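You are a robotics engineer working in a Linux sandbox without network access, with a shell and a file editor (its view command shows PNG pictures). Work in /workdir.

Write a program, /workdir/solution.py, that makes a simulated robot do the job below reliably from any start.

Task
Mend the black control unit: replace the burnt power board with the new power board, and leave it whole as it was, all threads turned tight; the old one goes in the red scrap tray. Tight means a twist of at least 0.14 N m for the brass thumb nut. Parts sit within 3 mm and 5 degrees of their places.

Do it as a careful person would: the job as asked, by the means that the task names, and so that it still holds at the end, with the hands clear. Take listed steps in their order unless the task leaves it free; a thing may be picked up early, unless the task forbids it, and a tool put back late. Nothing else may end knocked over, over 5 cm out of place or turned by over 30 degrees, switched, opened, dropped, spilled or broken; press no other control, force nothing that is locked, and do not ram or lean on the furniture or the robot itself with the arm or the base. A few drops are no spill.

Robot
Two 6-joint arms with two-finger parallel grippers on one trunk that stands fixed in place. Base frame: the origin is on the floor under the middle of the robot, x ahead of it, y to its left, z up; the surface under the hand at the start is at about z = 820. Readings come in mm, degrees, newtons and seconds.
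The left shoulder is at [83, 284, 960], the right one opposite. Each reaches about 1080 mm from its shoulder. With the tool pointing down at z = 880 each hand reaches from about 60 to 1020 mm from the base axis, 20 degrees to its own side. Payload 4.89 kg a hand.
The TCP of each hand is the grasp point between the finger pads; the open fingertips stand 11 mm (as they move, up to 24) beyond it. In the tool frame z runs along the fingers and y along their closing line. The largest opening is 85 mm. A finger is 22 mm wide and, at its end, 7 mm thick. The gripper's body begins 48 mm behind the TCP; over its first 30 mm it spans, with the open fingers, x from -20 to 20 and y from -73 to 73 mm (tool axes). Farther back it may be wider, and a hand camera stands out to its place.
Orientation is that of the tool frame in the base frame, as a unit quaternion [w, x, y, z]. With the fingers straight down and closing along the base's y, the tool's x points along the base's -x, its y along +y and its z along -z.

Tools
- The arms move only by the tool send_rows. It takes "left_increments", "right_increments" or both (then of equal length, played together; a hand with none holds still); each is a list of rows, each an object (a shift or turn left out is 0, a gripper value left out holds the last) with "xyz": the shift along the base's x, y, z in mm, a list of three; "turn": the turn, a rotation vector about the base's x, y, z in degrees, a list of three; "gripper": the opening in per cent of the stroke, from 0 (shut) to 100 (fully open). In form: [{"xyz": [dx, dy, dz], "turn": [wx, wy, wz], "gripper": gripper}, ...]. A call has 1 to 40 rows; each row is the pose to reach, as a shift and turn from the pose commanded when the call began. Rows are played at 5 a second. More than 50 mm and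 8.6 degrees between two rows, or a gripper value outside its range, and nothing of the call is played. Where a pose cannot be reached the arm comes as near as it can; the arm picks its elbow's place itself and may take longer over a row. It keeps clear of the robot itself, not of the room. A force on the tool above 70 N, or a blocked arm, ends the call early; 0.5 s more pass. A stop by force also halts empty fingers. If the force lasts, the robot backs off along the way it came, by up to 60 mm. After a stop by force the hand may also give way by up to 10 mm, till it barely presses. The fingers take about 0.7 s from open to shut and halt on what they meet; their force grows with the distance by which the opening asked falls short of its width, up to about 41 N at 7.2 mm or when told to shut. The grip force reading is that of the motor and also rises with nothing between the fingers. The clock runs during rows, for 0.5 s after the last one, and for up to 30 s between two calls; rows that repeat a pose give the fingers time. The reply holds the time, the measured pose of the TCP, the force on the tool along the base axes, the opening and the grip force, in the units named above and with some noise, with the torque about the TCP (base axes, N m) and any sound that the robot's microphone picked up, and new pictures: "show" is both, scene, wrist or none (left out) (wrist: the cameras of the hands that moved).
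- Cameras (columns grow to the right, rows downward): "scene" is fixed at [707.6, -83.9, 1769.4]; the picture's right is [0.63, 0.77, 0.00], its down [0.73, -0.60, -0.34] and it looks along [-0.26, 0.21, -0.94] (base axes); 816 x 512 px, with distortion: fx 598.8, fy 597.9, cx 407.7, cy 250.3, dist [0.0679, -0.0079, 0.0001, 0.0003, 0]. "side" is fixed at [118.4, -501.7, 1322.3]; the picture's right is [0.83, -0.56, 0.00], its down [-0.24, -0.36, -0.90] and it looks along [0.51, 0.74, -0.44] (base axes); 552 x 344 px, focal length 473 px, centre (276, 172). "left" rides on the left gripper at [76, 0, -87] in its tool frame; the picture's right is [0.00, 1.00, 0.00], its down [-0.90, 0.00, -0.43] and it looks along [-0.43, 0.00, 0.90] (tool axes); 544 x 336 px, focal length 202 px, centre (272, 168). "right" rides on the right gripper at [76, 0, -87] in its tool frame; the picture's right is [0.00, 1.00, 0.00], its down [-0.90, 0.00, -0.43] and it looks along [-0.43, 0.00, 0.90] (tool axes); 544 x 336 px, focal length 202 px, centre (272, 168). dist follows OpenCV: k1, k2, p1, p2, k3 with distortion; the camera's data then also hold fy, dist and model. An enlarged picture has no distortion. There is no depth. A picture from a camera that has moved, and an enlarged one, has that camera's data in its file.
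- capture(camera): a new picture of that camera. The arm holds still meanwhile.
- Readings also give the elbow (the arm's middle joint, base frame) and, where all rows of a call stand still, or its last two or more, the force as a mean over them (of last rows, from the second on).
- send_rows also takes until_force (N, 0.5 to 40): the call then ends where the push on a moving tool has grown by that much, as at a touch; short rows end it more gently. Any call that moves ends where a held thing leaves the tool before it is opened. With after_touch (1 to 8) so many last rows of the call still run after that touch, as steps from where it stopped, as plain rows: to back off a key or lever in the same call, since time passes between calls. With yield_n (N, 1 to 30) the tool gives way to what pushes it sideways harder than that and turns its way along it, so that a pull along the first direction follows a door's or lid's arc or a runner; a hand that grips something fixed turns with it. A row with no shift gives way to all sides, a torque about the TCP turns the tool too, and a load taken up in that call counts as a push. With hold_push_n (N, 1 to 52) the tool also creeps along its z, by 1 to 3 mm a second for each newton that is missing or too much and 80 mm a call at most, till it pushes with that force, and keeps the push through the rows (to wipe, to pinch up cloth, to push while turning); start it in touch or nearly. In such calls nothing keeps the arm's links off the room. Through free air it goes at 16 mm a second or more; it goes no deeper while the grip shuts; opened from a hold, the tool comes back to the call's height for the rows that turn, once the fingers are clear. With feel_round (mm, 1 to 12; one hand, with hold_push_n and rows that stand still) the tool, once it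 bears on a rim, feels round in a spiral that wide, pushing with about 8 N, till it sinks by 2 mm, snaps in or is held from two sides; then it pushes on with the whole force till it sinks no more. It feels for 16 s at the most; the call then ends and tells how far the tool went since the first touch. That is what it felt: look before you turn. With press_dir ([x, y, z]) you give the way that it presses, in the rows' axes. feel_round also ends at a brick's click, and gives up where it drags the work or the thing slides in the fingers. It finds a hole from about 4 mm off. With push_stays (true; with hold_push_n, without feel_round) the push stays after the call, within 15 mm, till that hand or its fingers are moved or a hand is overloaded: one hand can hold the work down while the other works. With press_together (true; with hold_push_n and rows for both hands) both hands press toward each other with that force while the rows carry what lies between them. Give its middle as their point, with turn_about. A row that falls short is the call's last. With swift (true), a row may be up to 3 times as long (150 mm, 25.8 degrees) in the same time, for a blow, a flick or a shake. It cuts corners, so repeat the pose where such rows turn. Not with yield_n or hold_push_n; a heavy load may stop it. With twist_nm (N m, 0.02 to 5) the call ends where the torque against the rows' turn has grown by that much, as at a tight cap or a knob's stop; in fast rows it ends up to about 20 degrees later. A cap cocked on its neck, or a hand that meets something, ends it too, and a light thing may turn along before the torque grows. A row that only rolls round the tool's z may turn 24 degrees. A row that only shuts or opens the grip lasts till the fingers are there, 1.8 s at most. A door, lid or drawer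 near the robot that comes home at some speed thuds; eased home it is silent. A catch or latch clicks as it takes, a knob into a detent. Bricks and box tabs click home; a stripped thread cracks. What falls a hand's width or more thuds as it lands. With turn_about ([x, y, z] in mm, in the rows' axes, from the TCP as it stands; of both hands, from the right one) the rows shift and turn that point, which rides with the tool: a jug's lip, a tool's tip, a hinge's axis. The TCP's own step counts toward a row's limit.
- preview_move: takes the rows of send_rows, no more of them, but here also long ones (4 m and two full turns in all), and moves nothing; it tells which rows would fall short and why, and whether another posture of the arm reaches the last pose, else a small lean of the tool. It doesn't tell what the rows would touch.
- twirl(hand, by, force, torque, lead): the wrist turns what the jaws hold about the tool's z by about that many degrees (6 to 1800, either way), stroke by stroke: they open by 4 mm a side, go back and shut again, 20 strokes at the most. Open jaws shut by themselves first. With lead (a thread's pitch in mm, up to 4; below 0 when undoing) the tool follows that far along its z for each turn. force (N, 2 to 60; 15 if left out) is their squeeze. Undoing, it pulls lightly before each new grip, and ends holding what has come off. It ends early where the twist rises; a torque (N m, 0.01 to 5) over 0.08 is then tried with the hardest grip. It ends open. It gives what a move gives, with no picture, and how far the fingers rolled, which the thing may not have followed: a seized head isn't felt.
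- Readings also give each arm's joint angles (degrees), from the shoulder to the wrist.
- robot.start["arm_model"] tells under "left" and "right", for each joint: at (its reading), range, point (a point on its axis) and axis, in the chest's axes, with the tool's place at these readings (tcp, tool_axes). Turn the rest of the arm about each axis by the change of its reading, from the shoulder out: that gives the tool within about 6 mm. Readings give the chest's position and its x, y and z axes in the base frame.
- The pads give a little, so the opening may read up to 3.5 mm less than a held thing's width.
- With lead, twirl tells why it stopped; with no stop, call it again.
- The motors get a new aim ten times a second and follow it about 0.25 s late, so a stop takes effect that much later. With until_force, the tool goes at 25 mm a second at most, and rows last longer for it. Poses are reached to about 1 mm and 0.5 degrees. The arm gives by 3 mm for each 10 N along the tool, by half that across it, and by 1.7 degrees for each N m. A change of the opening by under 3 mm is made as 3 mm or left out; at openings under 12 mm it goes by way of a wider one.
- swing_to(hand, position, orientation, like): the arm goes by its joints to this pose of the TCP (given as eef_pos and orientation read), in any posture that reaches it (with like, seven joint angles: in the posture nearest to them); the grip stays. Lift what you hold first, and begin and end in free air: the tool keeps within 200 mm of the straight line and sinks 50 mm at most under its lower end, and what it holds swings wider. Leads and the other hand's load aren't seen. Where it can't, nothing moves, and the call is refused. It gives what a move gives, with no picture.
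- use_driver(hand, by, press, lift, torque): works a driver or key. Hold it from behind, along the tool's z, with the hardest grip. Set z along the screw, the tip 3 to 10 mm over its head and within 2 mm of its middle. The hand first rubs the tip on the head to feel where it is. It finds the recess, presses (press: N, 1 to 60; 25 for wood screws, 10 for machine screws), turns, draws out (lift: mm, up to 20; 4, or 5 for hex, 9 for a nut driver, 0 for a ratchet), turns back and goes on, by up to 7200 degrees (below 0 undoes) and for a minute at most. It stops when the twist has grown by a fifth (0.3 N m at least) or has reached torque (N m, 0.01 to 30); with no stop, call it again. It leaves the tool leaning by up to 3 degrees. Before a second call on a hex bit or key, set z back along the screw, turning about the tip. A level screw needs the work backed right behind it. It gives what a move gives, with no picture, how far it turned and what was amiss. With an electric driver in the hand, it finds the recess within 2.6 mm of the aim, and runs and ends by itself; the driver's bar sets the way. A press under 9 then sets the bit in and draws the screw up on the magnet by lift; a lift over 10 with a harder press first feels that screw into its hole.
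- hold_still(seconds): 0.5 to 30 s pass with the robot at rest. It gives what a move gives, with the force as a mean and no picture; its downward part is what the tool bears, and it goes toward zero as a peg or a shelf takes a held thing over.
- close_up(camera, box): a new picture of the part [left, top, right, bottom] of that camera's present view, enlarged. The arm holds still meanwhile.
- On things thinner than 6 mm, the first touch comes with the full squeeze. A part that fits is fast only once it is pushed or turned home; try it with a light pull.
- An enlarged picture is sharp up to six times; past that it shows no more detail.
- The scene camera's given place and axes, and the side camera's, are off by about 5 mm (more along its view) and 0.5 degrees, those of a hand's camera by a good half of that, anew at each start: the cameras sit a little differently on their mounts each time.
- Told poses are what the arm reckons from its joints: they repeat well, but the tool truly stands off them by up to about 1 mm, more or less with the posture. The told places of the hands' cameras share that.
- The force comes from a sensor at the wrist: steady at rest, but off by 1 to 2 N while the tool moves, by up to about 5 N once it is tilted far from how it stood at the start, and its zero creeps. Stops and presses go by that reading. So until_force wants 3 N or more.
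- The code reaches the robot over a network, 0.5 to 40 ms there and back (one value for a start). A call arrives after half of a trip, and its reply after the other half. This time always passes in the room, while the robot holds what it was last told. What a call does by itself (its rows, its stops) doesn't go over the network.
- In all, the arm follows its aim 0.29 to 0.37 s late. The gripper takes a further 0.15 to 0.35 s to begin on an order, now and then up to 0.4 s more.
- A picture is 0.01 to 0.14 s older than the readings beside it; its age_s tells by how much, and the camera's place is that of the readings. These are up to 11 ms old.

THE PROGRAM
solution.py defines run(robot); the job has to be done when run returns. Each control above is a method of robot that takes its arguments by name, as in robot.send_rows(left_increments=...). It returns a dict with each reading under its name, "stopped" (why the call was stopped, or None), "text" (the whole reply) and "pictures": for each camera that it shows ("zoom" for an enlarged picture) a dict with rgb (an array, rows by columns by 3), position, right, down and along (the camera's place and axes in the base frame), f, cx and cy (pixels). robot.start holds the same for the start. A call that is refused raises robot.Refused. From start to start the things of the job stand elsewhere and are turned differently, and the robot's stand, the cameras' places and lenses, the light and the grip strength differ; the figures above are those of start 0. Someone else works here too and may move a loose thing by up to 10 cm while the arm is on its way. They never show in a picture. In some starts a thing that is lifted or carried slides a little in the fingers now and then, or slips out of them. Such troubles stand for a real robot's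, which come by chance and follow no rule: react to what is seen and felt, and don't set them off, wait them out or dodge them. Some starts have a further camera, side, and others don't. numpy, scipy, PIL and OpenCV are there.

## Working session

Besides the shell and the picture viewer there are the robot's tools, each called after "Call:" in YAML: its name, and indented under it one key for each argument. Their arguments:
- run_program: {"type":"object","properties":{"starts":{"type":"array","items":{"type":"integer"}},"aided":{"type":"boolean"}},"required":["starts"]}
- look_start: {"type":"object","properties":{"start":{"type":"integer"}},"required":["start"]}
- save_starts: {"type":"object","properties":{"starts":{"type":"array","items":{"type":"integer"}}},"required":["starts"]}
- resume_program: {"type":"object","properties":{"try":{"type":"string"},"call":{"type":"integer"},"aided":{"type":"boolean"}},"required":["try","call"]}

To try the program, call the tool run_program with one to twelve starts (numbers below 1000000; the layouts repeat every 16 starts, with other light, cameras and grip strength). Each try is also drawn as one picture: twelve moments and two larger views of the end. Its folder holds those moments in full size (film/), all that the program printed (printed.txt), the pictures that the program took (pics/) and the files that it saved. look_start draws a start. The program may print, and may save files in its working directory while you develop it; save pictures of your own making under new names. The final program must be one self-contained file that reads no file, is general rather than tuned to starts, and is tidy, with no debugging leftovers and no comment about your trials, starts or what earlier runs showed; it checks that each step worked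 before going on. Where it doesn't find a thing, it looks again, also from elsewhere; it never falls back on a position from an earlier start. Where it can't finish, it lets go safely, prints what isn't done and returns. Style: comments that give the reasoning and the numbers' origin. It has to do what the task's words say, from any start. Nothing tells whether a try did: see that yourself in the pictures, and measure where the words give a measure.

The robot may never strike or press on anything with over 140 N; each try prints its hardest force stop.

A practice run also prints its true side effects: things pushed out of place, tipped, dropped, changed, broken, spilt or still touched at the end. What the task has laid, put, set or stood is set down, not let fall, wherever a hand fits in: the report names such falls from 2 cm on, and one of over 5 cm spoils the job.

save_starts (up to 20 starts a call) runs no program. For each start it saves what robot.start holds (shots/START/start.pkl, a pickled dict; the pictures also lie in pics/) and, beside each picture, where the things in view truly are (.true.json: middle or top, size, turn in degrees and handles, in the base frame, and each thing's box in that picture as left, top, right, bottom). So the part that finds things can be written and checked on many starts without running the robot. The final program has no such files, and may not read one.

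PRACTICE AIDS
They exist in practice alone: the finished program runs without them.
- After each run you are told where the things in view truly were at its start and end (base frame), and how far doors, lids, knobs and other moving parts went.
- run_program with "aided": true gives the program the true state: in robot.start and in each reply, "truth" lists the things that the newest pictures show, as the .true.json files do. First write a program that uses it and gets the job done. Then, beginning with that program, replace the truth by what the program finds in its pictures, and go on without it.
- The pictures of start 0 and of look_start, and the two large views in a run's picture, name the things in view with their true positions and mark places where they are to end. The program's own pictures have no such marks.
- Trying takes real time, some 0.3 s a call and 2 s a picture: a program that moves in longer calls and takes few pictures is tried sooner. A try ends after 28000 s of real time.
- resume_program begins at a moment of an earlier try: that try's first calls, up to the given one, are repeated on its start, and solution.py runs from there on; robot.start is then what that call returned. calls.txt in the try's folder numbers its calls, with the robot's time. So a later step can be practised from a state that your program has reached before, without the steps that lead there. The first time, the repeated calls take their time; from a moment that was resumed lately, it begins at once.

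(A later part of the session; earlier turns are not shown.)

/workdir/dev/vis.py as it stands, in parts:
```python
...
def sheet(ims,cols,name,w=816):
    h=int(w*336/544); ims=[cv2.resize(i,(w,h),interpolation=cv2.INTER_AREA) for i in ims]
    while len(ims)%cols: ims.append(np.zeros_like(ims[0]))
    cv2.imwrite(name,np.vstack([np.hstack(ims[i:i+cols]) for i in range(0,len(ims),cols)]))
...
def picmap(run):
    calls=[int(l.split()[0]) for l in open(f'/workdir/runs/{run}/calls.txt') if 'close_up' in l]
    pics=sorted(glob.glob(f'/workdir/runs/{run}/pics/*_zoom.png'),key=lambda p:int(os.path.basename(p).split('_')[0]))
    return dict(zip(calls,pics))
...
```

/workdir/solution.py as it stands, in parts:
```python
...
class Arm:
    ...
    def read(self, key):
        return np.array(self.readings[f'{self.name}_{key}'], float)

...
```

Call:
run_program:
  starts: [200,201,202,205,209,212,213,215,203,204,210,211]

```text
start 200: the program ran to its end; ended at 792 s after 392 calls; force stops 0; side effects: none; picture: runs/030_start200/film.png
truly, at the start (base frame, mm): control unit case middle [787.0, -122.0, 850.0], turned -15.0 degrees; new power board middle [616.0, -53.0, 831.0], turned 6.0 degrees; control unit lid middle [781.0, -120.0, 870.0], turned -15.0 degrees; brass thumb nut middle [731.0, -107.0, 875.0], turned -15.0 degrees; brass thumb nut middle [831.0, -134.0, 875.0], turned -15.0 degrees; ctl scrap top [459.0, 58.0, 824.0], turned -45.0 degrees; steel parts dish middle [608.0, 184.0, 841.0], turned -45.0 degrees; red scrap tray middle [459.0, 58.0, 831.0], turned -45.0 degrees; soft paint brush middle [750.0, 255.0, 828.0], turned -37.0 degrees; clear glass fuse middle [751.0, 46.0, 825.0], turned -33.0 degrees; smoky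 glass fuse middle [770.0, 79.0, 825.0], turned -59.0 degrees; power lock switch middle [830.0, 8.0, 853.0], turned to -13.0 degrees (shut -13.0, open 13.0); wash bowl middle [788.0, 392.0, 854.0], turned -45.0 degrees
truly, at the end (base frame, mm): control unit case middle [787.0, -120.0, 850.0], turned -17.0 degrees; new power board middle [781.0, -118.0, 835.0], turned -17.0 degrees; control unit lid middle [782.0, -117.0, 870.0], turned -17.0 degrees; brass thumb nut middle [731.0, -103.0, 875.0], turned 47.0 degrees; brass thumb nut middle [831.0, -133.0, 875.0], turned -174.0 degrees; burnt power board middle [458.0, 58.0, 835.0], turned -27.0 degrees; ctl scrap top [459.0, 58.0, 824.0], turned -45.0 degrees
truly, parts that move: power lock switch turns from -13 (shut) to 13 (open) degrees: -13 at the start, -13 to -13 on the way, -13 at the end; throttle knob turns from 0 (shut) to 230 (open) degrees: 0 at the start, 0 to 0 on the way, 0 at the end

start 201: the program ran to its end; ended at 828 s after 423 calls; force stops 0; side effects: none; picture: runs/030_start201/film.png
truly, at the start (base frame, mm): control unit case middle [747.0, -153.0, 850.0], turned -106.0 degrees; new power board middle [646.0, -1.0, 831.0], turned 38.0 degrees; control unit lid middle [749.0, -147.0, 870.0], turned -106.0 degrees; brass thumb nut middle [764.0, -97.0, 875.0], turned -106.0 degrees; brass thumb nut middle [735.0, -197.0, 875.0], turned -106.0 degrees; ctl scrap top [735.0, 141.0, 824.0], turned -96.0 degrees; red scrap tray middle [735.0, 141.0, 831.0], turned -96.0 degrees; steel parts dish middle [910.0, 150.0, 841.0], turned -90.0 degrees
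truly, at the end (base frame, mm): control unit case middle [751.0, -150.0, 850.0], turned -107.0 degrees; new power board middle [753.0, -143.0, 835.0], turned -107.0 degrees; control unit lid middle [753.0, -144.0, 870.0], turned -107.0 degrees; brass thumb nut middle [768.0, -94.0, 875.0], turned 148.0 degrees; brass thumb nut middle [738.0, -194.0, 875.0], turned 88.0 degrees; burnt power board middle [731.0, 138.0, 835.0], turned -79.0 degrees; ctl scrap top [735.0, 141.0, 824.0], turned -96.0 degrees
truly, parts that move: throttle knob turns from 0 (shut) to 230 (open) degrees: 0 at the start, 0 to 0 on the way, 0 at the end; power lock switch turns from -13 (shut) to 13 (open) degrees: -13 at the start, -13 to -13 on the way, -13 at the end
Trying again: the new power board is not in the fingers.

start 202: the program ran to its end; ended at 795 s after 374 calls; force stops 0; side effects: none; picture: runs/030_start202/film.png
truly, at the start (base frame, mm): control unit case middle [594.0, -71.0, 850.0], turned -16.0 degrees; new power board middle [446.0, -11.0, 831.0], turned 151.0 degrees; control unit lid middle [587.0, -70.0, 870.0], turned -16.0 degrees; brass thumb nut middle [537.0, -55.0, 875.0], turned -16.0 degrees; brass thumb nut middle [637.0, -84.0, 875.0], turned -16.0 degrees; ctl scrap top [502.0, 99.0, 824.0], turned -45.0 degrees; steel parts dish middle [608.0, 184.0, 841.0], turned -45.0 degrees; soft paint brush middle [750.0, 255.0, 828.0], turned -37.0 degrees; wash bowl middle [788.0, 392.0, 854.0], turned -45.0 degrees; red scrap tray middle [502.0, 99.0, 831.0], turned -45.0 degrees; smoky glass fuse middle [770.0, 79.0, 825.0], turned -59.0 degrees; lab beaker middle [898.0, 233.0, 867.0], turned -45.0 degrees; clear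 glass fuse middle [751.0, 46.0, 825.0], turned -33.0 degrees; power lock switch middle [830.0, 8.0, 853.0], turned to -13.0 degrees (shut -13.0, open 13.0); scrubbing brush middle [923.0, 336.0, 837.0], turned -25.0 degrees; throttle knob middle [865.0, -26.0, 860.0], turned to 0.0 degrees (shut 0.0, open 230.0)
truly, at the end (base frame, mm): control unit case middle [592.0, -75.0, 850.0], turned -12.0 degrees; new power board middle [587.0, -72.0, 835.0], turned -12.0 degrees; control unit lid middle [585.0, -73.0, 870.0], turned -12.0 degrees; brass thumb nut middle [535.0, -62.0, 875.0], turned -154.0 degrees; brass thumb nut middle [637.0, -84.0, 875.0], turned -88.0 degrees; burnt power board middle [502.0, 99.0, 835.0], turned -27.0 degrees; ctl scrap top [502.0, 99.0, 824.0], turned -45.0 degrees
truly, parts that move: power lock switch turns from -13 (shut) to 13 (open) degrees: -13 at the start, -13 to -13 on the way, -13 at the end; throttle knob turns from 0 (shut) to 230 (open) degrees: 0 at the start, 0 to 0 on the way, 0 at the end

start 205: the program ran to its end; ended at 1070 s after 682 calls; force stops 0; side effects: none; picture: runs/030_start205/film.png
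truly, at the start (base frame, mm): control unit case middle [745.0, 45.0, 850.0], turned -39.0 degrees; new power board middle [666.0, -29.0, 831.0], turned -20.0 degrees; control unit lid middle [740.0, 49.0, 870.0], turned -39.0 degrees; brass thumb nut middle [700.0, 82.0, 875.0], turned -39.0 degrees; brass thumb nut middle [781.0, 17.0, 875.0], turned -39.0 degrees; ctl scrap top [542.0, 112.0, 824.0], turned -15.0 degrees; steel parts dish middle [679.0, 255.0, 841.0], turned -45.0 degrees; red scrap tray middle [542.0, 112.0, 831.0], turned -15.0 degrees; soft paint brush middle [820.0, 325.0, 828.0], turned -37.0 degrees; wash bowl middle [859.0, 463.0, 854.0], turned -45.0 degrees
truly, at the end (base frame, mm): control unit case middle [747.0, 46.0, 850.0], turned -39.0 degrees; new power board middle [753.0, 60.0, 848.0], turned -35.0 degrees; control unit lid middle [731.0, -136.0, 829.0], turned -60.0 degrees; blue logic board middle [859.0, -44.0, 827.0], turned -150.0 degrees; brass thumb nut middle [577.0, 21.0, 828.0], turned 56.0 degrees; brass thumb nut middle [862.0, -138.0, 828.0], turned -18.0 degrees; burnt power board middle [544.0, 112.0, 835.0], turned -33.0 degrees; ctl scrap top [542.0, 112.0, 824.0], turned -15.0 degrees
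truly, parts that move: power lock switch turns from -13 (shut) to 13 (open) degrees: -13 at the start, -13 to -13 on the way, -13 at the end; throttle knob turns from 0 (shut) to 230 (open) degrees: 0 at the start, 0 to 0 on the way, 0 at the end
Trying again: the new power board is not in the fingers.
Trying again: the new power board is nowhere to be seen.
Trying again: the new power board is nowhere to be seen.
Trying again: the new power board is nowhere to be seen.
Trying again: the new power board is nowhere to be seen.
Trying again: the new power board is nowhere to be seen.
Trying again: the new power board is nowhere to be seen.
Stopped: the new power board is nowhere to be seen. Not done: fit the new power board; plug in the logic board; put on the lid; screw the first thumb nut tight; screw the second thumb nut tight; put the unit back

start 209: the program ran to its end; ended at 847 s after 413 calls; force stops 0; side effects: none; picture: runs/030_start209/film.png
truly, at the start (base frame, mm): control unit case middle [650.0, -72.0, 850.0], turned -35.0 degrees; new power board middle [447.0, -32.0, 831.0], turned 91.0 degrees; control unit lid middle [645.0, -68.0, 870.0], turned -35.0 degrees; brass thumb nut middle [602.0, -39.0, 875.0], turned -35.0 degrees; brass thumb nut middle [687.0, -98.0, 875.0], turned -35.0 degrees; ctl scrap top [467.0, 135.0, 824.0], turned -45.0 degrees; steel parts dish middle [573.0, 219.0, 841.0], turned -45.0 degrees; red scrap tray middle [467.0, 135.0, 831.0], turned -45.0 degrees; soft paint brush middle [714.0, 290.0, 828.0], turned -37.0 degrees; clear glass fuse middle [716.0, 82.0, 825.0], turned -33.0 degrees; smoky glass fuse middle [735.0, 115.0, 825.0], turned -59.0 degrees; power lock switch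 middle [795.0, 44.0, 853.0], turned to -13.0 degrees (shut -13.0, open 13.0); wash bowl middle [753.0, 428.0, 854.0], turned -45.0 degrees; lab beaker middle [863.0, 269.0, 867.0], turned -45.0 degrees; throttle knob middle [829.0, 10.0, 860.0], turned to 0.0 degrees (shut 0.0, open 230.0); test throttle box middle [817.0, 18.0, 834.0], turned -45.0 degrees
truly, at the end (base frame, mm): control unit case middle [648.0, -72.0, 850.0], turned -36.0 degrees; new power board middle [642.0, -68.0, 835.0], turned -36.0 degrees; control unit lid middle [643.0, -68.0, 870.0], turned -36.0 degrees; brass thumb nut middle [600.0, -38.0, 875.0], turned -11.0 degrees; brass thumb nut middle [685.0, -98.0, 875.0], turned -104.0 degrees; burnt power board middle [467.0, 135.0, 835.0], turned -27.0 degrees; ctl scrap top [467.0, 135.0, 824.0], turned -45.0 degrees; steel parts dish middle [573.0, 219.0, 841.0], turned -45.0 degrees
truly, parts that move: power lock switch turns from -13 (shut) to 13 (open) degrees: -13 at the start, -13 to -13 on the way, -13 at the end; throttle knob turns from 0 (shut) to 230 (open) degrees: 0 at the start, 0 to 0 on the way, 0 at the end

start 212: the program ran to its end; ended at 800 s after 412 calls; force stops 0; side effects: none; picture: runs/030_start212/film.png
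truly, at the start (base frame, mm): control unit case middle [595.0, -73.0, 850.0], turned -20.0 degrees; new power board middle [421.0, 6.0, 831.0], turned -145.0 degrees; control unit lid middle [589.0, -71.0, 870.0], turned -20.0 degrees; brass thumb nut middle [540.0, -54.0, 875.0], turned -20.0 degrees; brass thumb nut middle [638.0, -89.0, 875.0], turned -20.0 degrees; ctl scrap top [502.0, 99.0, 824.0], turned -45.0 degrees; red scrap tray middle [502.0, 99.0, 831.0], turned -45.0 degrees; steel parts dish middle [608.0, 184.0, 841.0], turned -45.0 degrees; clear glass fuse middle [751.0, 46.0, 825.0], turned -33.0 degrees; smoky glass fuse middle [770.0, 79.0, 825.0], turned -59.0 degrees; soft paint brush middle [750.0, 255.0, 828.0], turned -37.0 degrees; power lock switch middle [830.0, 8.0, 853.0], turned to -13.0 degrees (shut -13.0, open 13.0); throttle knob middle [865.0, -26.0, 860.0], turned to 0.0 degrees (shut 0.0, open 230.0); test throttle box middle [852.0, -18.0, 834.0], turned -45.0 degrees; wash bowl middle [788.0, 392.0, 854.0], turned -45.0 degrees; lab beaker middle [898.0, 233.0, 867.0], turned -45.0 degrees
truly, at the end (base frame, mm): control unit case middle [596.0, -72.0, 850.0], turned -20.0 degrees; new power board middle [590.0, -70.0, 835.0], turned -20.0 degrees; control unit lid middle [590.0, -69.0, 870.0], turned -20.0 degrees; brass thumb nut middle [541.0, -52.0, 875.0], turned 150.0 degrees; brass thumb nut middle [639.0, -87.0, 875.0], turned -132.0 degrees; burnt power board middle [502.0, 99.0, 835.0], turned -27.0 degrees; ctl scrap top [502.0, 99.0, 824.0], turned -45.0 degrees
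truly, parts that move: power lock switch turns from -13 (shut) to 13 (open) degrees: -13 at the start, -13 to -13 on the way, -13 at the end; throttle knob turns from 0 (shut) to 230 (open) degrees: 0 at the start, 0 to 0 on the way, 0 at the end
Trying again: the second thumb nut did not come down on its place.
Trying again: the new power board is not in the fingers.

start 213: the program ran to its end; ended at 825 s after 398 calls; force stops 0; side effects: none; picture: runs/030_start213/film.png
truly, at the start (base frame, mm): control unit case middle [579.0, -96.0, 850.0], turned -7.0 degrees; new power board middle [703.0, -22.0, 831.0], turned -77.0 degrees; control unit lid middle [572.0, -95.0, 870.0], turned -7.0 degrees; brass thumb nut middle [521.0, -89.0, 875.0], turned -7.0 degrees; brass thumb nut middle [624.0, -102.0, 875.0], turned -7.0 degrees; ctl scrap top [413.0, 5.0, 824.0], turned -45.0 degrees; steel parts dish middle [608.0, 184.0, 841.0], turned -45.0 degrees; red scrap tray middle [413.0, 5.0, 831.0], turned -45.0 degrees; soft paint brush middle [750.0, 255.0, 828.0], turned -37.0 degrees; clear glass fuse middle [751.0, 46.0, 825.0], turned -33.0 degrees; smoky glass fuse middle [770.0, 79.0, 825.0], turned -59.0 degrees; wash bowl middle [788.0, 392.0, 854.0], turned -45.0 degrees
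truly, at the end (base frame, mm): control unit case middle [580.0, -95.0, 850.0], turned -8.0 degrees; new power board middle [575.0, -94.0, 835.0], turned -9.0 degrees; control unit lid middle [573.0, -95.0, 870.0], turned -8.0 degrees; brass thumb nut middle [522.0, -87.0, 875.0], turned -119.0 degrees; brass thumb nut middle [625.0, -102.0, 875.0], turned -79.0 degrees; burnt power board middle [413.0, 7.0, 835.0], turned -27.0 degrees; ctl scrap top [413.0, 5.0, 824.0], turned -45.0 degrees
truly, parts that move: power lock switch turns from -13 (shut) to 13 (open) degrees: -13 at the start, -13 to -13 on the way, -13 at the end; throttle knob turns from 0 (shut) to 230 (open) degrees: 0 at the start, 0 to 0 on the way, 0 at the end

start 215: the program ran to its end; ended at 771 s after 407 calls; force stops 0; side effects: none; picture: runs/030_start215/film.png
truly, at the start (base frame, mm): control unit case middle [694.0, -164.0, 850.0], turned -108.0 degrees; new power board middle [598.0, -33.0, 831.0], turned -126.0 degrees; control unit lid middle [696.0, -158.0, 870.0], turned -108.0 degrees; brass thumb nut middle [711.0, -108.0, 875.0], turned -108.0 degrees; brass thumb nut middle [680.0, -207.0, 875.0], turned -108.0 degrees; ctl scrap top [482.0, 52.0, 824.0], turned -54.0 degrees; steel parts dish middle [608.0, 184.0, 841.0], turned -45.0 degrees; red scrap tray middle [482.0, 52.0, 831.0], turned -54.0 degrees; clear glass fuse middle [751.0, 46.0, 825.0], turned -33.0 degrees; smoky glass fuse middle [770.0, 79.0, 825.0], turned -59.0 degrees; soft paint brush middle [750.0, 255.0, 828.0], turned -37.0 degrees; power lock switch middle [830.0, 8.0, 853.0], turned to -13.0 degrees (shut -13.0, open 13.0)
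truly, at the end (base frame, mm): control unit case middle [697.0, -167.0, 850.0], turned -112.0 degrees; new power board middle [700.0, -162.0, 835.0], turned -111.0 degrees; control unit lid middle [699.0, -161.0, 870.0], turned -112.0 degrees; brass thumb nut middle [718.0, -113.0, 875.0], turned 138.0 degrees; brass thumb nut middle [680.0, -210.0, 875.0], turned 129.0 degrees; burnt power board middle [483.0, 51.0, 835.0], turned -72.0 degrees; ctl scrap top [482.0, 52.0, 824.0], turned -54.0 degrees
truly, parts that move: power lock switch turns from -13 (shut) to 13 (open) degrees: -13 at the start, -13 to -13 on the way, -13 at the end; throttle knob turns from 0 (shut) to 230 (open) degrees: 0 at the start, 0 to 0 on the way, 0 at the end

start 203: the program ran to its end; ended at 826 s after 406 calls; force stops 0; side effects: none; picture: runs/030_start203/film.png
truly, at the start (base frame, mm): control unit case middle [635.0, -159.0, 850.0], turned -48.0 degrees; new power board middle [650.0, -23.0, 831.0], turned 128.0 degrees; control unit lid middle [630.0, -154.0, 870.0], turned -48.0 degrees; brass thumb nut middle [596.0, -115.0, 875.0], turned -48.0 degrees; brass thumb nut middle [665.0, -192.0, 875.0], turned -48.0 degrees; ctl scrap top [459.0, 21.0, 824.0], turned 85.0 degrees; red scrap tray middle [459.0, 21.0, 831.0], turned 85.0 degrees; steel parts dish middle [608.0, 184.0, 841.0], turned -45.0 degrees; clear glass fuse middle [751.0, 47.0, 825.0], turned -33.0 degrees; smoky glass fuse middle [770.0, 79.0, 825.0], turned -59.0 degrees
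truly, at the end (base frame, mm): control unit case middle [633.0, -160.0, 850.0], turned -49.0 degrees; new power board middle [629.0, -154.0, 835.0], turned -49.0 degrees; control unit lid middle [629.0, -155.0, 870.0], turned -49.0 degrees; brass thumb nut middle [595.0, -116.0, 875.0], turned -31.0 degrees; brass thumb nut middle [663.0, -194.0, 875.0], turned -123.0 degrees; burnt power board middle [456.0, 22.0, 835.0], turned -77.0 degrees; ctl scrap top [459.0, 21.0, 824.0], turned 85.0 degrees
truly, parts that move: power lock switch turns from -13 (shut) to 13 (open) degrees: -13 at the start, -13 to -13 on the way, -13 at the end; throttle knob turns from 0 (shut) to 230 (open) degrees: 0 at the start, 0 to 0 on the way, 0 at the end
Trying again: the new power board is not in the fingers.

start 204: the program ran to its end; ended at 1020 s after 483 calls; force stops 0; side effects: none; picture: runs/030_start204/film.png
truly, at the start (base frame, mm): control unit case middle [905.0, -175.0, 850.0], turned -63.0 degrees; new power board middle [960.0, -21.0, 831.0], turned 6.0 degrees; control unit lid middle [902.0, -169.0, 870.0], turned -63.0 degrees; brass thumb nut middle [878.0, -123.0, 875.0], turned -63.0 degrees; brass thumb nut middle [926.0, -215.0, 875.0], turned -63.0 degrees; ctl scrap top [897.0, 141.0, 824.0], turned 81.0 degrees
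truly, at the end (base frame, mm): control unit case middle [903.0, -176.0, 850.0], turned -63.0 degrees; new power board middle [901.0, -170.0, 835.0], turned -63.0 degrees; control unit lid middle [901.0, -170.0, 870.0], turned -63.0 degrees; brass thumb nut middle [876.0, -124.0, 875.0], turned -114.0 degrees; brass thumb nut middle [924.0, -216.0, 875.0], turned -175.0 degrees; burnt power board middle [897.0, 137.0, 835.0], turned -118.0 degrees; ctl scrap top [897.0, 141.0, 824.0], turned 81.0 degrees
truly, parts that move: throttle knob turns from 0 (shut) to 230 (open) degrees: 0 at the start, 0 to 0 on the way, 0 at the end; power lock switch turns from -13 (shut) to 13 (open) degrees: -13 at the start, -13 to -13 on the way, -13 at the end

start 210: the program ran to its end; ended at 816 s after 417 calls; force stops 0; side effects: none; picture: runs/030_start210/film.png
truly, at the start (base frame, mm): control unit case middle [562.0, -63.0, 850.0], turned 23.0 degrees; new power board middle [420.0, -5.0, 831.0], turned -144.0 degrees; control unit lid middle [556.0, -65.0, 870.0], turned 23.0 degrees; brass thumb nut middle [509.0, -85.0, 875.0], turned 23.0 degrees; brass thumb nut middle [604.0, -45.0, 875.0], turned 23.0 degrees; ctl scrap top [502.0, 99.0, 824.0], turned -45.0 degrees; steel parts dish middle [608.0, 184.0, 841.0], turned -45.0 degrees; red scrap tray middle [502.0, 99.0, 831.0], turned -45.0 degrees; soft paint brush middle [749.0, 255.0, 828.0], turned -37.0 degrees; clear glass fuse middle [751.0, 47.0, 825.0], turned -33.0 degrees; smoky glass fuse middle [770.0, 79.0, 825.0], turned -59.0 degrees
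truly, at the end (base frame, mm): control unit case middle [562.0, -63.0, 850.0], turned 23.0 degrees; new power board middle [555.0, -66.0, 835.0], turned 24.0 degrees; control unit lid middle [556.0, -66.0, 870.0], turned 23.0 degrees; brass thumb nut middle [508.0, -86.0, 875.0], turned -83.0 degrees; brass thumb nut middle [604.0, -45.0, 875.0], turned -93.0 degrees; burnt power board middle [502.0, 98.0, 835.0], turned -27.0 degrees; ctl scrap top [502.0, 99.0, 824.0], turned -45.0 degrees
truly, parts that move: power lock switch turns from -13 (shut) to 13 (open) degrees: -13 at the start, -13 to -13 on the way, -13 at the end; throttle knob turns from 0 (shut) to 230 (open) degrees: 0 at the start, 0 to 0 on the way, 0 at the end
Trying again: the new power board is not in the fingers.

start 211: the program ran to its end; ended at 923 s after 438 calls; force stops 0; side effects: none; picture: runs/030_start211/film.png
truly, at the start (base frame, mm): control unit case middle [833.0, -84.0, 850.0], turned -65.0 degrees; new power board middle [786.0, 139.0, 831.0], turned -116.0 degrees; control unit lid middle [830.0, -78.0, 870.0], turned -65.0 degrees; brass thumb nut middle [808.0, -31.0, 875.0], turned -65.0 degrees; brass thumb nut middle [852.0, -125.0, 875.0], turned -65.0 degrees; ctl scrap top [900.0, 89.0, 824.0], turned -92.0 degrees
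truly, at the end (base frame, mm): control unit case middle [834.0, -81.0, 850.0], turned -67.0 degrees; new power board middle [831.0, -74.0, 835.0], turned -67.0 degrees; control unit lid middle [832.0, -75.0, 870.0], turned -67.0 degrees; brass thumb nut middle [810.0, -27.0, 875.0], turned 46.0 degrees; brass thumb nut middle [852.0, -123.0, 875.0], turned -134.0 degrees; burnt power board middle [903.0, 93.0, 835.0], turned -74.0 degrees; ctl scrap top [900.0, 89.0, 824.0], turned -92.0 degrees
truly, parts that move: power lock switch turns from -13 (shut) to 13 (open) degrees: -13 at the start, -13 to -13 on the way, -13 at the end; throttle knob turns from 0 (shut) to 230 (open) degrees: 0 at the start, 0 to 0 on the way, 0 at the end
```

View /workdir/runs/030_start205/film.png

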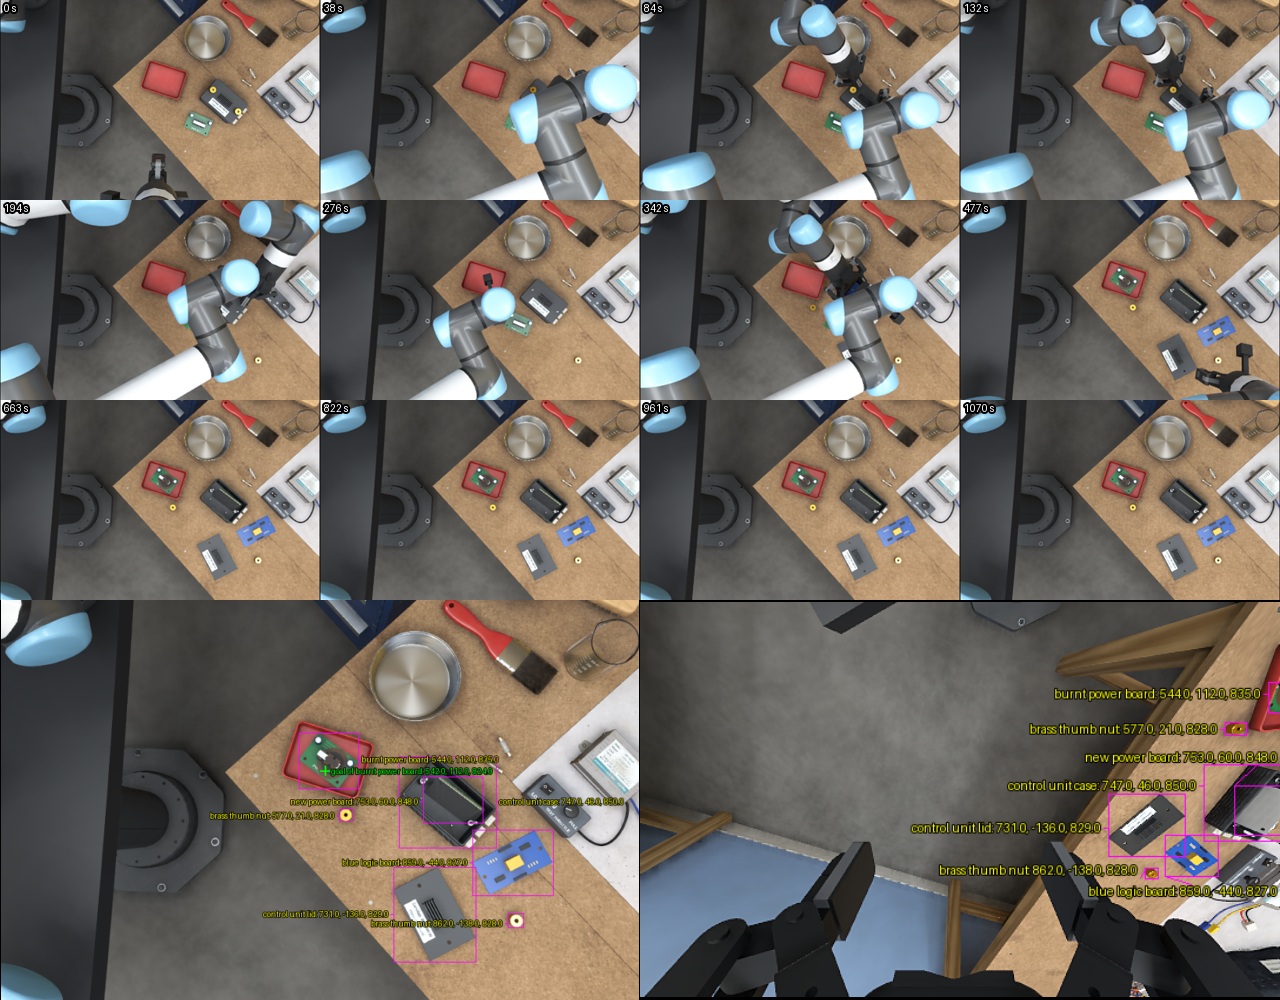

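```bash
cd /workdir/runs; ls 030_start205 030_start205/pics | head -20; for s in 201 205 212 203 210; do echo == $s; grep -n -i "held thing\|thud\|slip" 030_start$s/calls.txt | cut -c1-260 | head -5; done; sed -n 200,204p 030_start205/calls.txt | cut -c1-300
```

```text
030_start205:
calls.txt
film
film.png
pics
printed.txt
solution.py

030_start205/pics:
000_left.json
000_left.png
000_right.json
000_right.png
000_scene.json
000_scene.png
000_side.json
000_side.png
002_zoom.json
002_zoom.png
003_zoom.json
== 201
== 205
== 212
== 203
== 210
200 404.0 s send_rows
201 404.0 s close_up
202 405.8 s send_rows
203 405.8 s close_up
204 407.7 s send_rows
```

```bash
cd /workdir; cat dev/t18.py; sed -n 204,250p runs/030_start205/calls.txt | tr '\n' ';'; ls runs/030_start205/pics | grep png | tr '\n' ' ' | cut -c1-1500; cat dev/debug.py
```

```text
exec(open('/workdir/dev/vis.py').read())
run=sys.argv[1]; a,b=int(sys.argv[2]),int(sys.argv[3]); ims=[]
for c,p in picmap(run).items():
    if a<=c<=b: im=cv2.imread(p); cv2.putText(im,str(c),(5,25),0,.8,(0,0,255),2); ims.append(im)
sheet(ims[:12],4,'/workdir/dev/a.png',w=380)
204 407.7 s send_rows;205 407.7 s close_up;206 409.2 s send_rows;207 409.2 s close_up;208 409.4 s close_up;209 409.6 s close_up;210 410.8 s send_rows;211 410.8 s close_up;212 412.5 s send_rows;213 416.2 s send_rows;214 418.5 s send_rows;215 420.0 s send_rows;216 420.0 s close_up;217 422.0 s send_rows;218 423.9 s send_rows;219 425.2 s send_rows;220 426.7 s send_rows;221 428.2 s send_rows;222 428.2 s close_up;223 428.3 s close_up;224 430.6 s send_rows;225 430.6 s close_up;226 432.9 s send_rows;227 432.9 s close_up;228 435.1 s send_rows;229 435.1 s close_up;230 435.3 s close_up;231 436.2 s close_up;232 436.4 s close_up;233 436.6 s close_up;234 439.6 s send_rows;235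 439.6 s close_up;236 442.3 s send_rows;237 442.3 s close_up;238 446.0 s send_rows;239 446.0 s close_up;240 450.4 s send_rows;241 450.4 s close_up;242 451.4 s close_up;243 451.7 s close_up;244 451.9 s close_up;245 455.2 s send_rows;246 455.2 s close_up;247 458.1 s send_rows;248 458.1 s close_up;249 462.1 s send_rows;250 462.1 s close_up;000_left.png 000_right.png 000_scene.png 000_side.png 002_zoom.png 003_zoom.png 004_zoom.png 005_zoom.png 006_zoom.png 007_zoom.png 010_zoom.png 011_zoom.png 012_zoom.png 014_zoom.png 017_zoom.png 019_zoom.png 021_zoom.png 024_zoom.png 026_zoom.png 028_zoom.png 029_zoom.png 032_zoom.png 035_zoom.png 037_zoom.png 039_zoom.png 042_zoom.png 044_zoom.png 046_zoom.png 049_zoom.png 051_zoom.png 062_zoom.png 082_zoom.png 093_zoom.png 101_zoom.png 103_zoom.png 113_zoom.png 136_zoom.png 146_zoom.png 154_zoom.png 156_zoom.png 158_zoom.png 164_zoom.png 168_zoom.png 176_zoom.png 178_zoom.png 185_zoom.png 201_zoom.png 209_zoom.png 211_zoom.png 213_zoom.png 214_zoom.png 215_zoom.png 217_zoom.png 219_zoom.png 225_zoom.png 230_zoom.png 238_zoom.png 240_zoom.png 242_zoom.png 244_zoom.png 245_zoom.png 246_zoom.png 248_zoom.png 253_zoom.png 260_zoom.png 261_zoom.png 263_zoom.png 265_zoom.png 267_zoom.png 268_zoom.png 269_zoom.png 270_zoom.png 271_zoom.png 273_zoom.png 275_zoom.png 277_zoom.png 280_zoom.png 281_zoom.png 282_zoom.png 283_zoom.png 285_zoom.png 287_zoom.png 289_zoom.png 291_zoom.png 292_zoom.png 293_zoom.png 294_zoom.png 296_zoom.png 298_zoom.png 301_zoom.png 303_zoom.png 304_zoom.png 305_zoom.png 306_zoom.png 308_zoom.png 310_zoom.png 312_zoom.png 314_zoom.png 315_zoom.png 316_zoom.png 317_zoom.png 320_zoom.png 321_zoom.png 323_zoom.png 325_zoom.png 326_zoom.png 329_zoom.png 330_zoom.png 332_zoom.png 334_zoom.png 336_zoom.png 337_zoom.png 338_zoom.png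 339_zoom.png 340_zoom.png 342


# ---- development wrapper ----
import pickle as _pk, sys as _sys, time as _tm, traceback as _tb
np.set_printoptions(precision=2, suppress=True, linewidth=200)
_log = open('log.txt', 'w'); _n = dict(call=0, pic=0); _fits = []
def show(T): return np.r_[T[:3, 3], yaw_of(T), turn_of(inv(levelled(T)) @ T)[:2]]
def LOG(*a): print(*a, file=_log, flush=True)
def _who():
    names = [f.name for f in _tb.extract_stack()[:-2] if not f.name.startswith(('_', '<')) and f.name not in ('run', 'play', 'main')]
    return '.'.join(names[-3:])
class _Robot:
    def __init__(s, r): s._r = r; s.start = r.start; s.Refused = r.Refused
    def __getattr__(s, k):
        def call(**kw):
            o = getattr(s._r, k)(**kw); _n['call'] += 1
            if k == 'close_up': _n['pic'] = _n['call']; o['pictures']['zoom']['call'] = _n['call']
            return o
        return call
_play = Arm.play
def play(self, steps, **o):
    r = _play(self, steps, **o); e = inv(steps[-1][0]) @ self.tool
    extra = [l for l in r['text'].split('\n') if not l.startswith(('time_s', 'left_', 'right_', 'chest', 'right joints', 'left joints', 'stopped', 'truth'))]
    LOG('%3d t%.1f %s %s n%d' % (_n['call'], r['time_s'], self.name[0], _who(), len(steps)), self.split(self.tool).round(1), 'e', (self.tool - steps[-1][0])[:3, 3].round(1), round(norm(turn_of(e)), 2),
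        'F', self.read('force'), 'Mz', self.read('moment')[2], 'w', self.read('gripper_width'), (r['stopped'] or '')[:60], ' '.join(extra)[:120])
    return r
Arm.play = play
_vi = View.__init__
def _init(self, p, mount=np.eye(4)): _vi(self, p, mount); self.call = p.get('call')
View.__init__ = _init
_fit = fit
def fit(views, shape, guess, slack, reach, calibrate=False):
    m0 = views[0].mount
    T, q = _fit(views, shape, guess, slack, reach, calibrate)
    name = [k for k, v in globals().items() if v is shape and k.isupper()][0]
    LOG('      fit', views[0].call, _who(), name, 'q %.2f' % q, show(T), 'd', show(inv(guess) @ T), *((views[0].mount[:3, 3], turn_of(views[0].mount)) if calibrate else ()))
    _fits.append(dict(calls=[v.call for v in views], shape=name, guess=guess, slack=slack, reach=reach, T=T, q=q, mount=views[0].mount, m0=m0, who=_who()))
    _pk.dump(_fits, open('fits.pkl', 'wb'))
    return T, q
_seek = seek
def seek(view, shape, middle, radius, z):
    r = _seek(view, shape, middle, radius, z); LOG('      seek', view.call, z, [(round(float(s), 2), show(T)[[0, 1, 3]]) for s, T in r]); return r
_run = run
def run(robot):
    t = _tm.time(); _run(_Robot(robot)); LOG('wall', _tm.time() - t)
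def _trace(cls, name, fmt):
    f = getattr(cls, name)
    def g(self, *a, **k):
        r = f(self, *a, **k); LOG('      ' + name, *fmt(self, r, *a)); return r
    setattr(cls, name, g)
_trace(Repair, 'lower', lambda s, r, *a: (s.load.thing.name, '%.1f' % r))
_trace(Repair, 'tighten', lambda s, r, *a: ('%.2f' % r[0], 'after %.0f' % (a[1] - r[1])))
_trace(Repair, 'slide', lambda s, r, b, n: (s.load.thing.name, _who(), '%.2f' % r, (inv(n) - inv(b))[:3, 3], turn_of(inv(n) @ b)))
_trace(Repair, 'locate', lambda s, r, t: (t.name, show(t.at), 'sits', s.sits(t)))
_trace(Repair, 'parking', lambda s, r, t, *a: (t.name, r.arm.name, show(r.goal)))
_persist = Repair.persist
def _p(self, step, *a):
    LOG('STEP', _n['call'], step.__name__, *[x.name for x in a if isinstance(x, Thing)]); return _persist(self, step, *a)
Repair.persist = _p
_si = Setback.__init__
def _sb(self, *a): _si(self, *a); LOG('SETBACK', _n['call'], *a)
Setback.__init__ = _sb
```

```bash
cd /workdir; cat dev/vis.py | head -40; python dev/t18.py 030_start205 203 228
```

```text
import glob,pickle,sys
for f in sorted(glob.glob('/workdir/dev/src/[0-5]*.py')): exec(compile(open(f).read(),f,'exec'))
np.set_printoptions(precision=2,suppress=True,linewidth=170)
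def L(n): return pickle.load(open('/workdir/runs/'+n+'.pkl','rb'))
def overlay(view,shape,T,reach=1.,k=2):
    edges=clear_edges(view,shape,T)
    im=cv2.resize(view.rgb[:,:,::-1].astype(np.uint8),None,fx=k,fy=k,interpolation=cv2.INTER_CUBIC)
    m=match_edges(view,edges,T,reach); e=edge_misfit(view,m,T); tol=max(1.5,.4/view.project(T[:3,3])[1])
    for p in view.project(apply(T,m[0]))[0]: cv2.circle(im,tuple(np.int32(np.clip((p+.5)*k,-9e3,9e3))),2,(0,0,255),-1)
    for p,r in zip(m[1][m[4]],e[m[4]]): cv2.circle(im,tuple(np.int32((p+.5)*k)),2,(0,255,0) if abs(r)<tol else (255,0,255),-1)
    return im
def sheet(ims,cols,name,w=816):
    h=int(w*336/544); ims=[cv2.resize(i,(w,h),interpolation=cv2.INTER_AREA) for i in ims]
    while len(ims)%cols: ims.append(np.zeros_like(ims[0]))
    cv2.imwrite(name,np.vstack([np.hstack(ims[i:i+cols]) for i in range(0,len(ims),cols)]))
def show(T): return np.r_[T[:3,3],yaw_of(T),turn_of(inv(levelled(T))@T)[:2]]
import json,os
def picmap(run):
    calls=[int(l.split()[0]) for l in open(f'/workdir/runs/{run}/calls.txt') if 'close_up' in l]
    pics=sorted(glob.glob(f'/workdir/runs/{run}/pics/*_zoom.png'),key=lambda p:int(os.path.basename(p).split('_')[0]))
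    return dict(zip(calls,pics))
def load(run,call,mount=np.eye(4)):
    p=picmap(run)[call]; d=json.load(open(p[:-3]+'json')); d['rgb']=cv2.imread(p)[:,:,::-1]
    return View(d,mount)
def fits(run): return pickle.load(open(f'/workdir/runs/{run}/fits.pkl','rb'))
def fitim(run,call,k=2,which=-1):
    f=[f for f in fits(run) if f['calls'][0]==call][which]
    return overlay(load(run,call,f['mount']),globals()[f['shape']],f['T'],k=k)
```

View /workdir/dev/a.png

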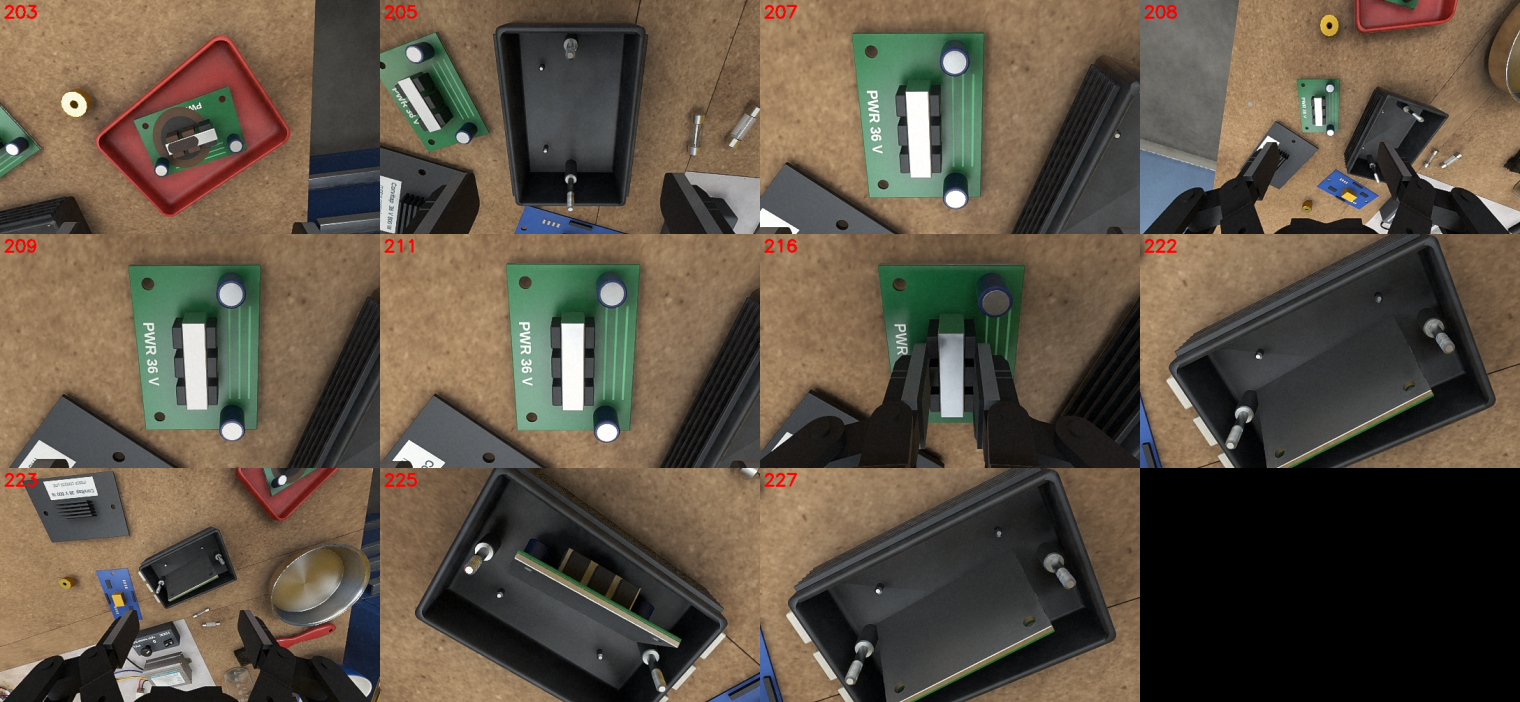

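```bash
cd /workdir/runs; for r in $(ls -d 0[12][0-9]_start* 030_start*); do m=$(grep -h "not in the fingers" $r/printed.txt 2>/dev/null | sed 's/Trying again: the //; s/ is not in the fingers.//' | tr '\n' ','); [ -n "$m" ] && echo "$r $m"; done; ls -d 0[12][0-9]_start* 030_start* | wc -l; grep -h -B3 -A1 "held thing" 02[4-9]_start*/log.txt | cut -c1-210 | head -70
```

```text
018_start16 Not done: the new power board is not in the fingers,
021_start50 lid,new power board,
021_start51 first thumb nut,
021_start60 first thumb nut,
022_start51 second thumb nut,
022_start52 first thumb nut,second thumb nut,lid,logic board,burnt power board,new power board,
022_start53 first thumb nut,second thumb nut,
022_start57 first thumb nut,
022_start60 first thumb nut,second thumb nut,lid,lid,logic board,burnt power board,logic board,
022_start63 first thumb nut,second thumb nut,lid,logic board,burnt power board,lid,first thumb nut,
027_start103 lid,
028_start112 lid,lid,
029_start134 lid,
029_start139 new power board,
030_start201 new power board,
030_start203 new power board,
030_start205 new power board,
030_start210 new power board,
030_start212 new power board,
88
161 t318.0 l remove.unplug.holding n3 [544.4 -56.2 882.  -17.1 -47.4  13.4] e [0.  0.  3.6] 0.32 F [ 0.5 -1.3  7.3] Mz 0.19 w 75.2  heard: pop
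162 t320.0 l remove.unplug.holding n3 [544.3 -56.2 882.  -17.2 -47.7  13.4] e [-0.1  0.   5.7] 0.67 F [-0.1 -0.9 12.3] Mz 0.16 w 75.2  
163 t322.5 r remove.unplug.draw n9 [589.  -72.2 886.5  -0.1   0.  139.4] e [-0.8 -0.4  0.2] 0.12 F [ 0.4  0.4 -0.3] Mz -0.01 w 18.0  
164 t323.7 l unplug.holding.move n5 [544.3 -55.2 890.4 -17.1 -47.1  13.4] e [-0.3  0.6 -2.6] 0.39 F [ 0.1 -1.5 -1.7] Mz 0.15 w 74.3 stopped in row 4 (left hand): the held thing left the tool;  
165 t324.7 l unplug.holding.move n2 [544.2 -55.2 892.9 -16.6 -47.2  13.9] e [-0.4  0.6 -0.1] 0.24 F [ 0.2 -1.2 -1.6] Mz 0.13 w 74.3  
--
164 t322.4 l remove.unplug.holding n3 [ 710.2 -110.9  882.3  -47.6   15.8  -78.4] e [0.  0.  4.1] 0.15 F [-1.6  1.3  7.4] Mz 0.13 w 74.9  
165 t323.7 l remove.unplug.holding n3 [ 710.4 -111.1  882.2  -47.8   15.8  -78.3] e [ 0.2 -0.2  5.9] 0.34 F [-2.   1.1 11.4] Mz 0.11 w 75.1  
166 t325.7 l remove.unplug.holding n3 [ 710.4 -111.   882.3  -47.6   15.7  -78.2] e [ 0.2 -0.1  6.7] 0.2 F [-0.1  1.1 13.4] Mz 0.18 w 74.9  
167 t328.6 r remove.unplug.draw n9 [ 695.4 -156.2  886.4    0.     0.2   60.5] e [0.2 0.2 0.1] 0.2 F [ 0.4 -0.4 -0.8] Mz -0.03 w 18.0 stopped in row 9 (left hand): the held thing left the tool;  heard: pop
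168 t330.2 l unplug.holding.move n5 [ 711.2 -111.7  898.   -47.9   14.8  -78.6] e [ 0.9 -0.8  5. ] 1.17 F [ 1.1  0.6 -2.3] Mz -0.11 w 73.9  
--
137 t284.5 r fetch.lift.draw n6 [668.8  43.7 900.    0.2  -0.3 -93.6] e [-0.6  0.7  0. ] 0.41 F [ 0.  -0.6 -0.2] Mz -0.01 w 20.4  
138 t286.3 r fetch.lift.move n6 [668.7  43.5 930.2   0.2  -0.3 -93.6] e [-0.7  0.5  0.2] 0.41 F [ 0.  -0.2 -1.1] Mz -0.02 w 20.4  
      parking lid right [ 721. -213.  820.  -15.    0.    0.]
139 t288.4 r carry.travel.move n10 [ 708.7 -157.   931.6    0.9   -0.3  -37.1] e [-11.7  56.1  -0.4] 10.83 F [0.2 0.4 0.9] Mz 0.01 w 0.0 stopped in row 8 (right hand): the held thing left the tool; 
140 t289.6 r carry.travel.move n3 [ 720.3 -213.   931.9    0.5   -0.4  -21.4] e [-0.1  0.1 -0.1] 0.34 F [0.7 0.1 0.9] Mz 0.0 w 0.0  
--
      slide lid fetch.grasp.g 0.60 [-0.56 -0.01 -0.24] [0.04 0.04 0.03]
304 t515.2 r fetch.lift.draw n6 [ 742.9 -224.7  859.    -0.    -0.1  144.8] e [ 0.3 -0.1  0. ] 0.19 F [ 0.2  0.4 -0.6] Mz 0.03 w 20.4  
305 t517.0 r fetch.lift.move n6 [ 743.1 -224.8  889.    -0.    -0.1  144.8] e [ 0.5 -0.2  0. ] 0.19 F [-0.1 -0.3 -0.5] Mz -0.01 w 20.4  
306 t518.0 r lift.rise.move n3 [ 742.8 -224.9  931.9   -0.    -0.1  144.8] e [ 0.2 -0.3 -0.1] 0.19 F [ 0.5 -0.4  0.5] Mz 0.0 w 0.0 stopped in row 3 (right hand): the held thing left the tool; 
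SETBACK 306 the lid is not in the fingers
--
164 t363.7 l remove.unplug.holding n3 [811.  -32.9 880.6 -46.  -20.3 -43.9] e [-0.4  0.1  6.5] 0.44 F [-0.4  0.  10.6] Mz 0.04 w 74.8  
165 t365.0 l remove.unplug.holding n3 [811.2 -32.9 880.5 -46.2 -20.3 -43.9] e [-0.2  0.1  7.6] 0.59 F [-0.4 -0.3 14.1] Mz 0.08 w 75.3  
166 t367.4 r remove.unplug.draw n9 [829.5 -76.9 886.6   0.   -0.   98.6] e [-0.8 -0.3  0.3] 0.18 F [ 0.8  1.  -1.2] Mz -0.01 w 17.9  heard: pop
167 t368.8 l unplug.holding.move n6 [810.4 -32.5 889.7 -45.6 -20.1 -43.9] e [-0.6  0.2 -3.3] 0.22 F [ 0.1  0.4 -1.6] Mz -0.03 w 74.5 stopped in row 5 (left hand): the held thing left the tool;  
168 t369.9 l unplug.holding.move n2 [811.4 -33.  893.2 -45.6 -20.1 -43.9] e [ 0.4 -0.3  0.2] 0.22 F [-0.5  0.6 -1.3] Mz 0.01 w 74.5  
```

```bash
cd /workdir; cp solution.py dev/final_v30.py; ls dev; ls runs | sed 's/_start.*//' | uniq -c | tr '\n' ' '; for s in 201 203 210 212; do python - $s <<'E'
import sys
exec(open('/workdir/dev/vis.py').read())
E
done; head -50 dev/inject*.py dev/drop*.py dev/res*.py 2>/dev/null | head -120
```

```text
a.png
a.py
b.png
build.sh
charts.pkl
charts.png
debug.py
e1.py
e10.py
e11.py
e12.py
e13.py
e14.py
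e15.py
e16.py
e17.py
e2.py
e3.py
e4.py
e5.py
e6.py
e7.py
e8.py
e9.py
ed.py
final.py
final_v30.py
hgeo.py
inject.py
lg.py
lib0.py
lib1.py
m0.npy
m0.png
m0T.npy
m1.png
m2.png
m3.png
meas0.py
meas1.py
mkcharts.py
mont.py
p1.py
sfm.py
sfm2.py
sm.py
src
src_v18
src_v21
src_v24
src_v27
src_v29
t1.py
t10.py
t11.py
t11b.py
t12.py
t13.py
t14.py
t15.py
t16.py
t17.py
t18.py
t19.py
t2.py
t20.py
t21.pkl
t21.py
t22.pkl
t22.py
t23.py
t24.py
t25.py
t26.py
t27.py
t28.py
t29.py
t3.py
t30.py
t4.py
t5.py
t6.py
t7.py
t8.py
t9.py
vis.py
x1.py
x2.py
x3.py
x4.py
x_survey.py
      1 002       1 003       1 004       1 005       1 006       1 007       1 008       1 009       1 010       1 011       1 012       3 013       3 014       1 015       1 016       1 017       8 018       8 019       2 020       8 021       6 022       1 023       1 024       3 025       3 026       8 027       8 028       8 029      12 030 ==> dev/inject.py <==

# ---- fault injection: let held parts fall at random places ----
_inj = dict(rep=None, budget=None, rng=None, left=0)
P_DROP = 0.8
_ri = Repair.__init__
def _ri2(self, robot):
    _ri(self, robot); _inj['rep'] = self
    _inj['rng'] = np.random.default_rng(int(np.asarray(robot.start['pictures']['scene']['rgb']).sum()))
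Repair.__init__ = _ri2
_pp = Repair.persist
def _pp2(self, step, *a):
    _inj['left'] = 1; return _pp(self, step, *a)
Repair.persist = _pp2
_lf = Repair.lift
def _lf2(self):
    _inj['budget'] = None
    if _inj['left'] > 0 and _inj['rng'].random() < P_DROP and self.load.thing is not self.case:
        _inj['budget'] = _inj['rng'].uniform(15, 130) if self.load.arm.tool[2, 3] > TABLE + 45 or self.load.thing is self.burnt else _inj['rng'].uniform(110, 260)
    return _lf(self)
Repair.lift = _lf2
_pl = Arm.play
def _pl2(self, steps, **o):
    rep = _inj['rep']
    if rep and rep.load and rep.load.arm is self and _inj['budget'] is not None and 'hold_push_n' not in o:
        p = self.aim[:3, 3]
        for k, (T, _) in enumerate(steps):
            _inj['budget'] -= norm(T[:3, 3] - p); p = T[:3, 3]
            if _inj['budget'] < 0:
                _inj['budget'] = None; _inj['left'] -= 1
                k = max(k - 1, 0); steps = list(steps[:k]) + [(steps[k][0], 30)] + [(S, None) for S, _ in steps[k + 1:]] + [(steps[-1][0], None)]
                LOG('DROP', _n['call'], rep.load.thing.name, (inv(rep.case.at) @ T @ inv(rep.load.grip))[:3, 3])
                r = _pl(self, steps[:40], **o)
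                if self.aim[2, 3] < TABLE + TRANSIT - 3: _pl(self, [(lifted(self.aim, 20), None)] * 2)
                _pl(self, [(self.aim, 0), (self.aim, None)]); self.emptied = T
                r['stopped'] = 'the held thing left the tool'
                return r
    return _pl(self, steps, **o)
Arm.play = _pl2
```

```bash
cd /workdir; python - <<'E'
exec(open('/workdir/dev/vis.py').read())
m=picmap('030_start205'); ims=[cv2.imread(m[c]) for c in (222,225,233,235)]
sheet(ims,2,'/workdir/dev/a.png',w=700)
E
```

```text
(no output)
```

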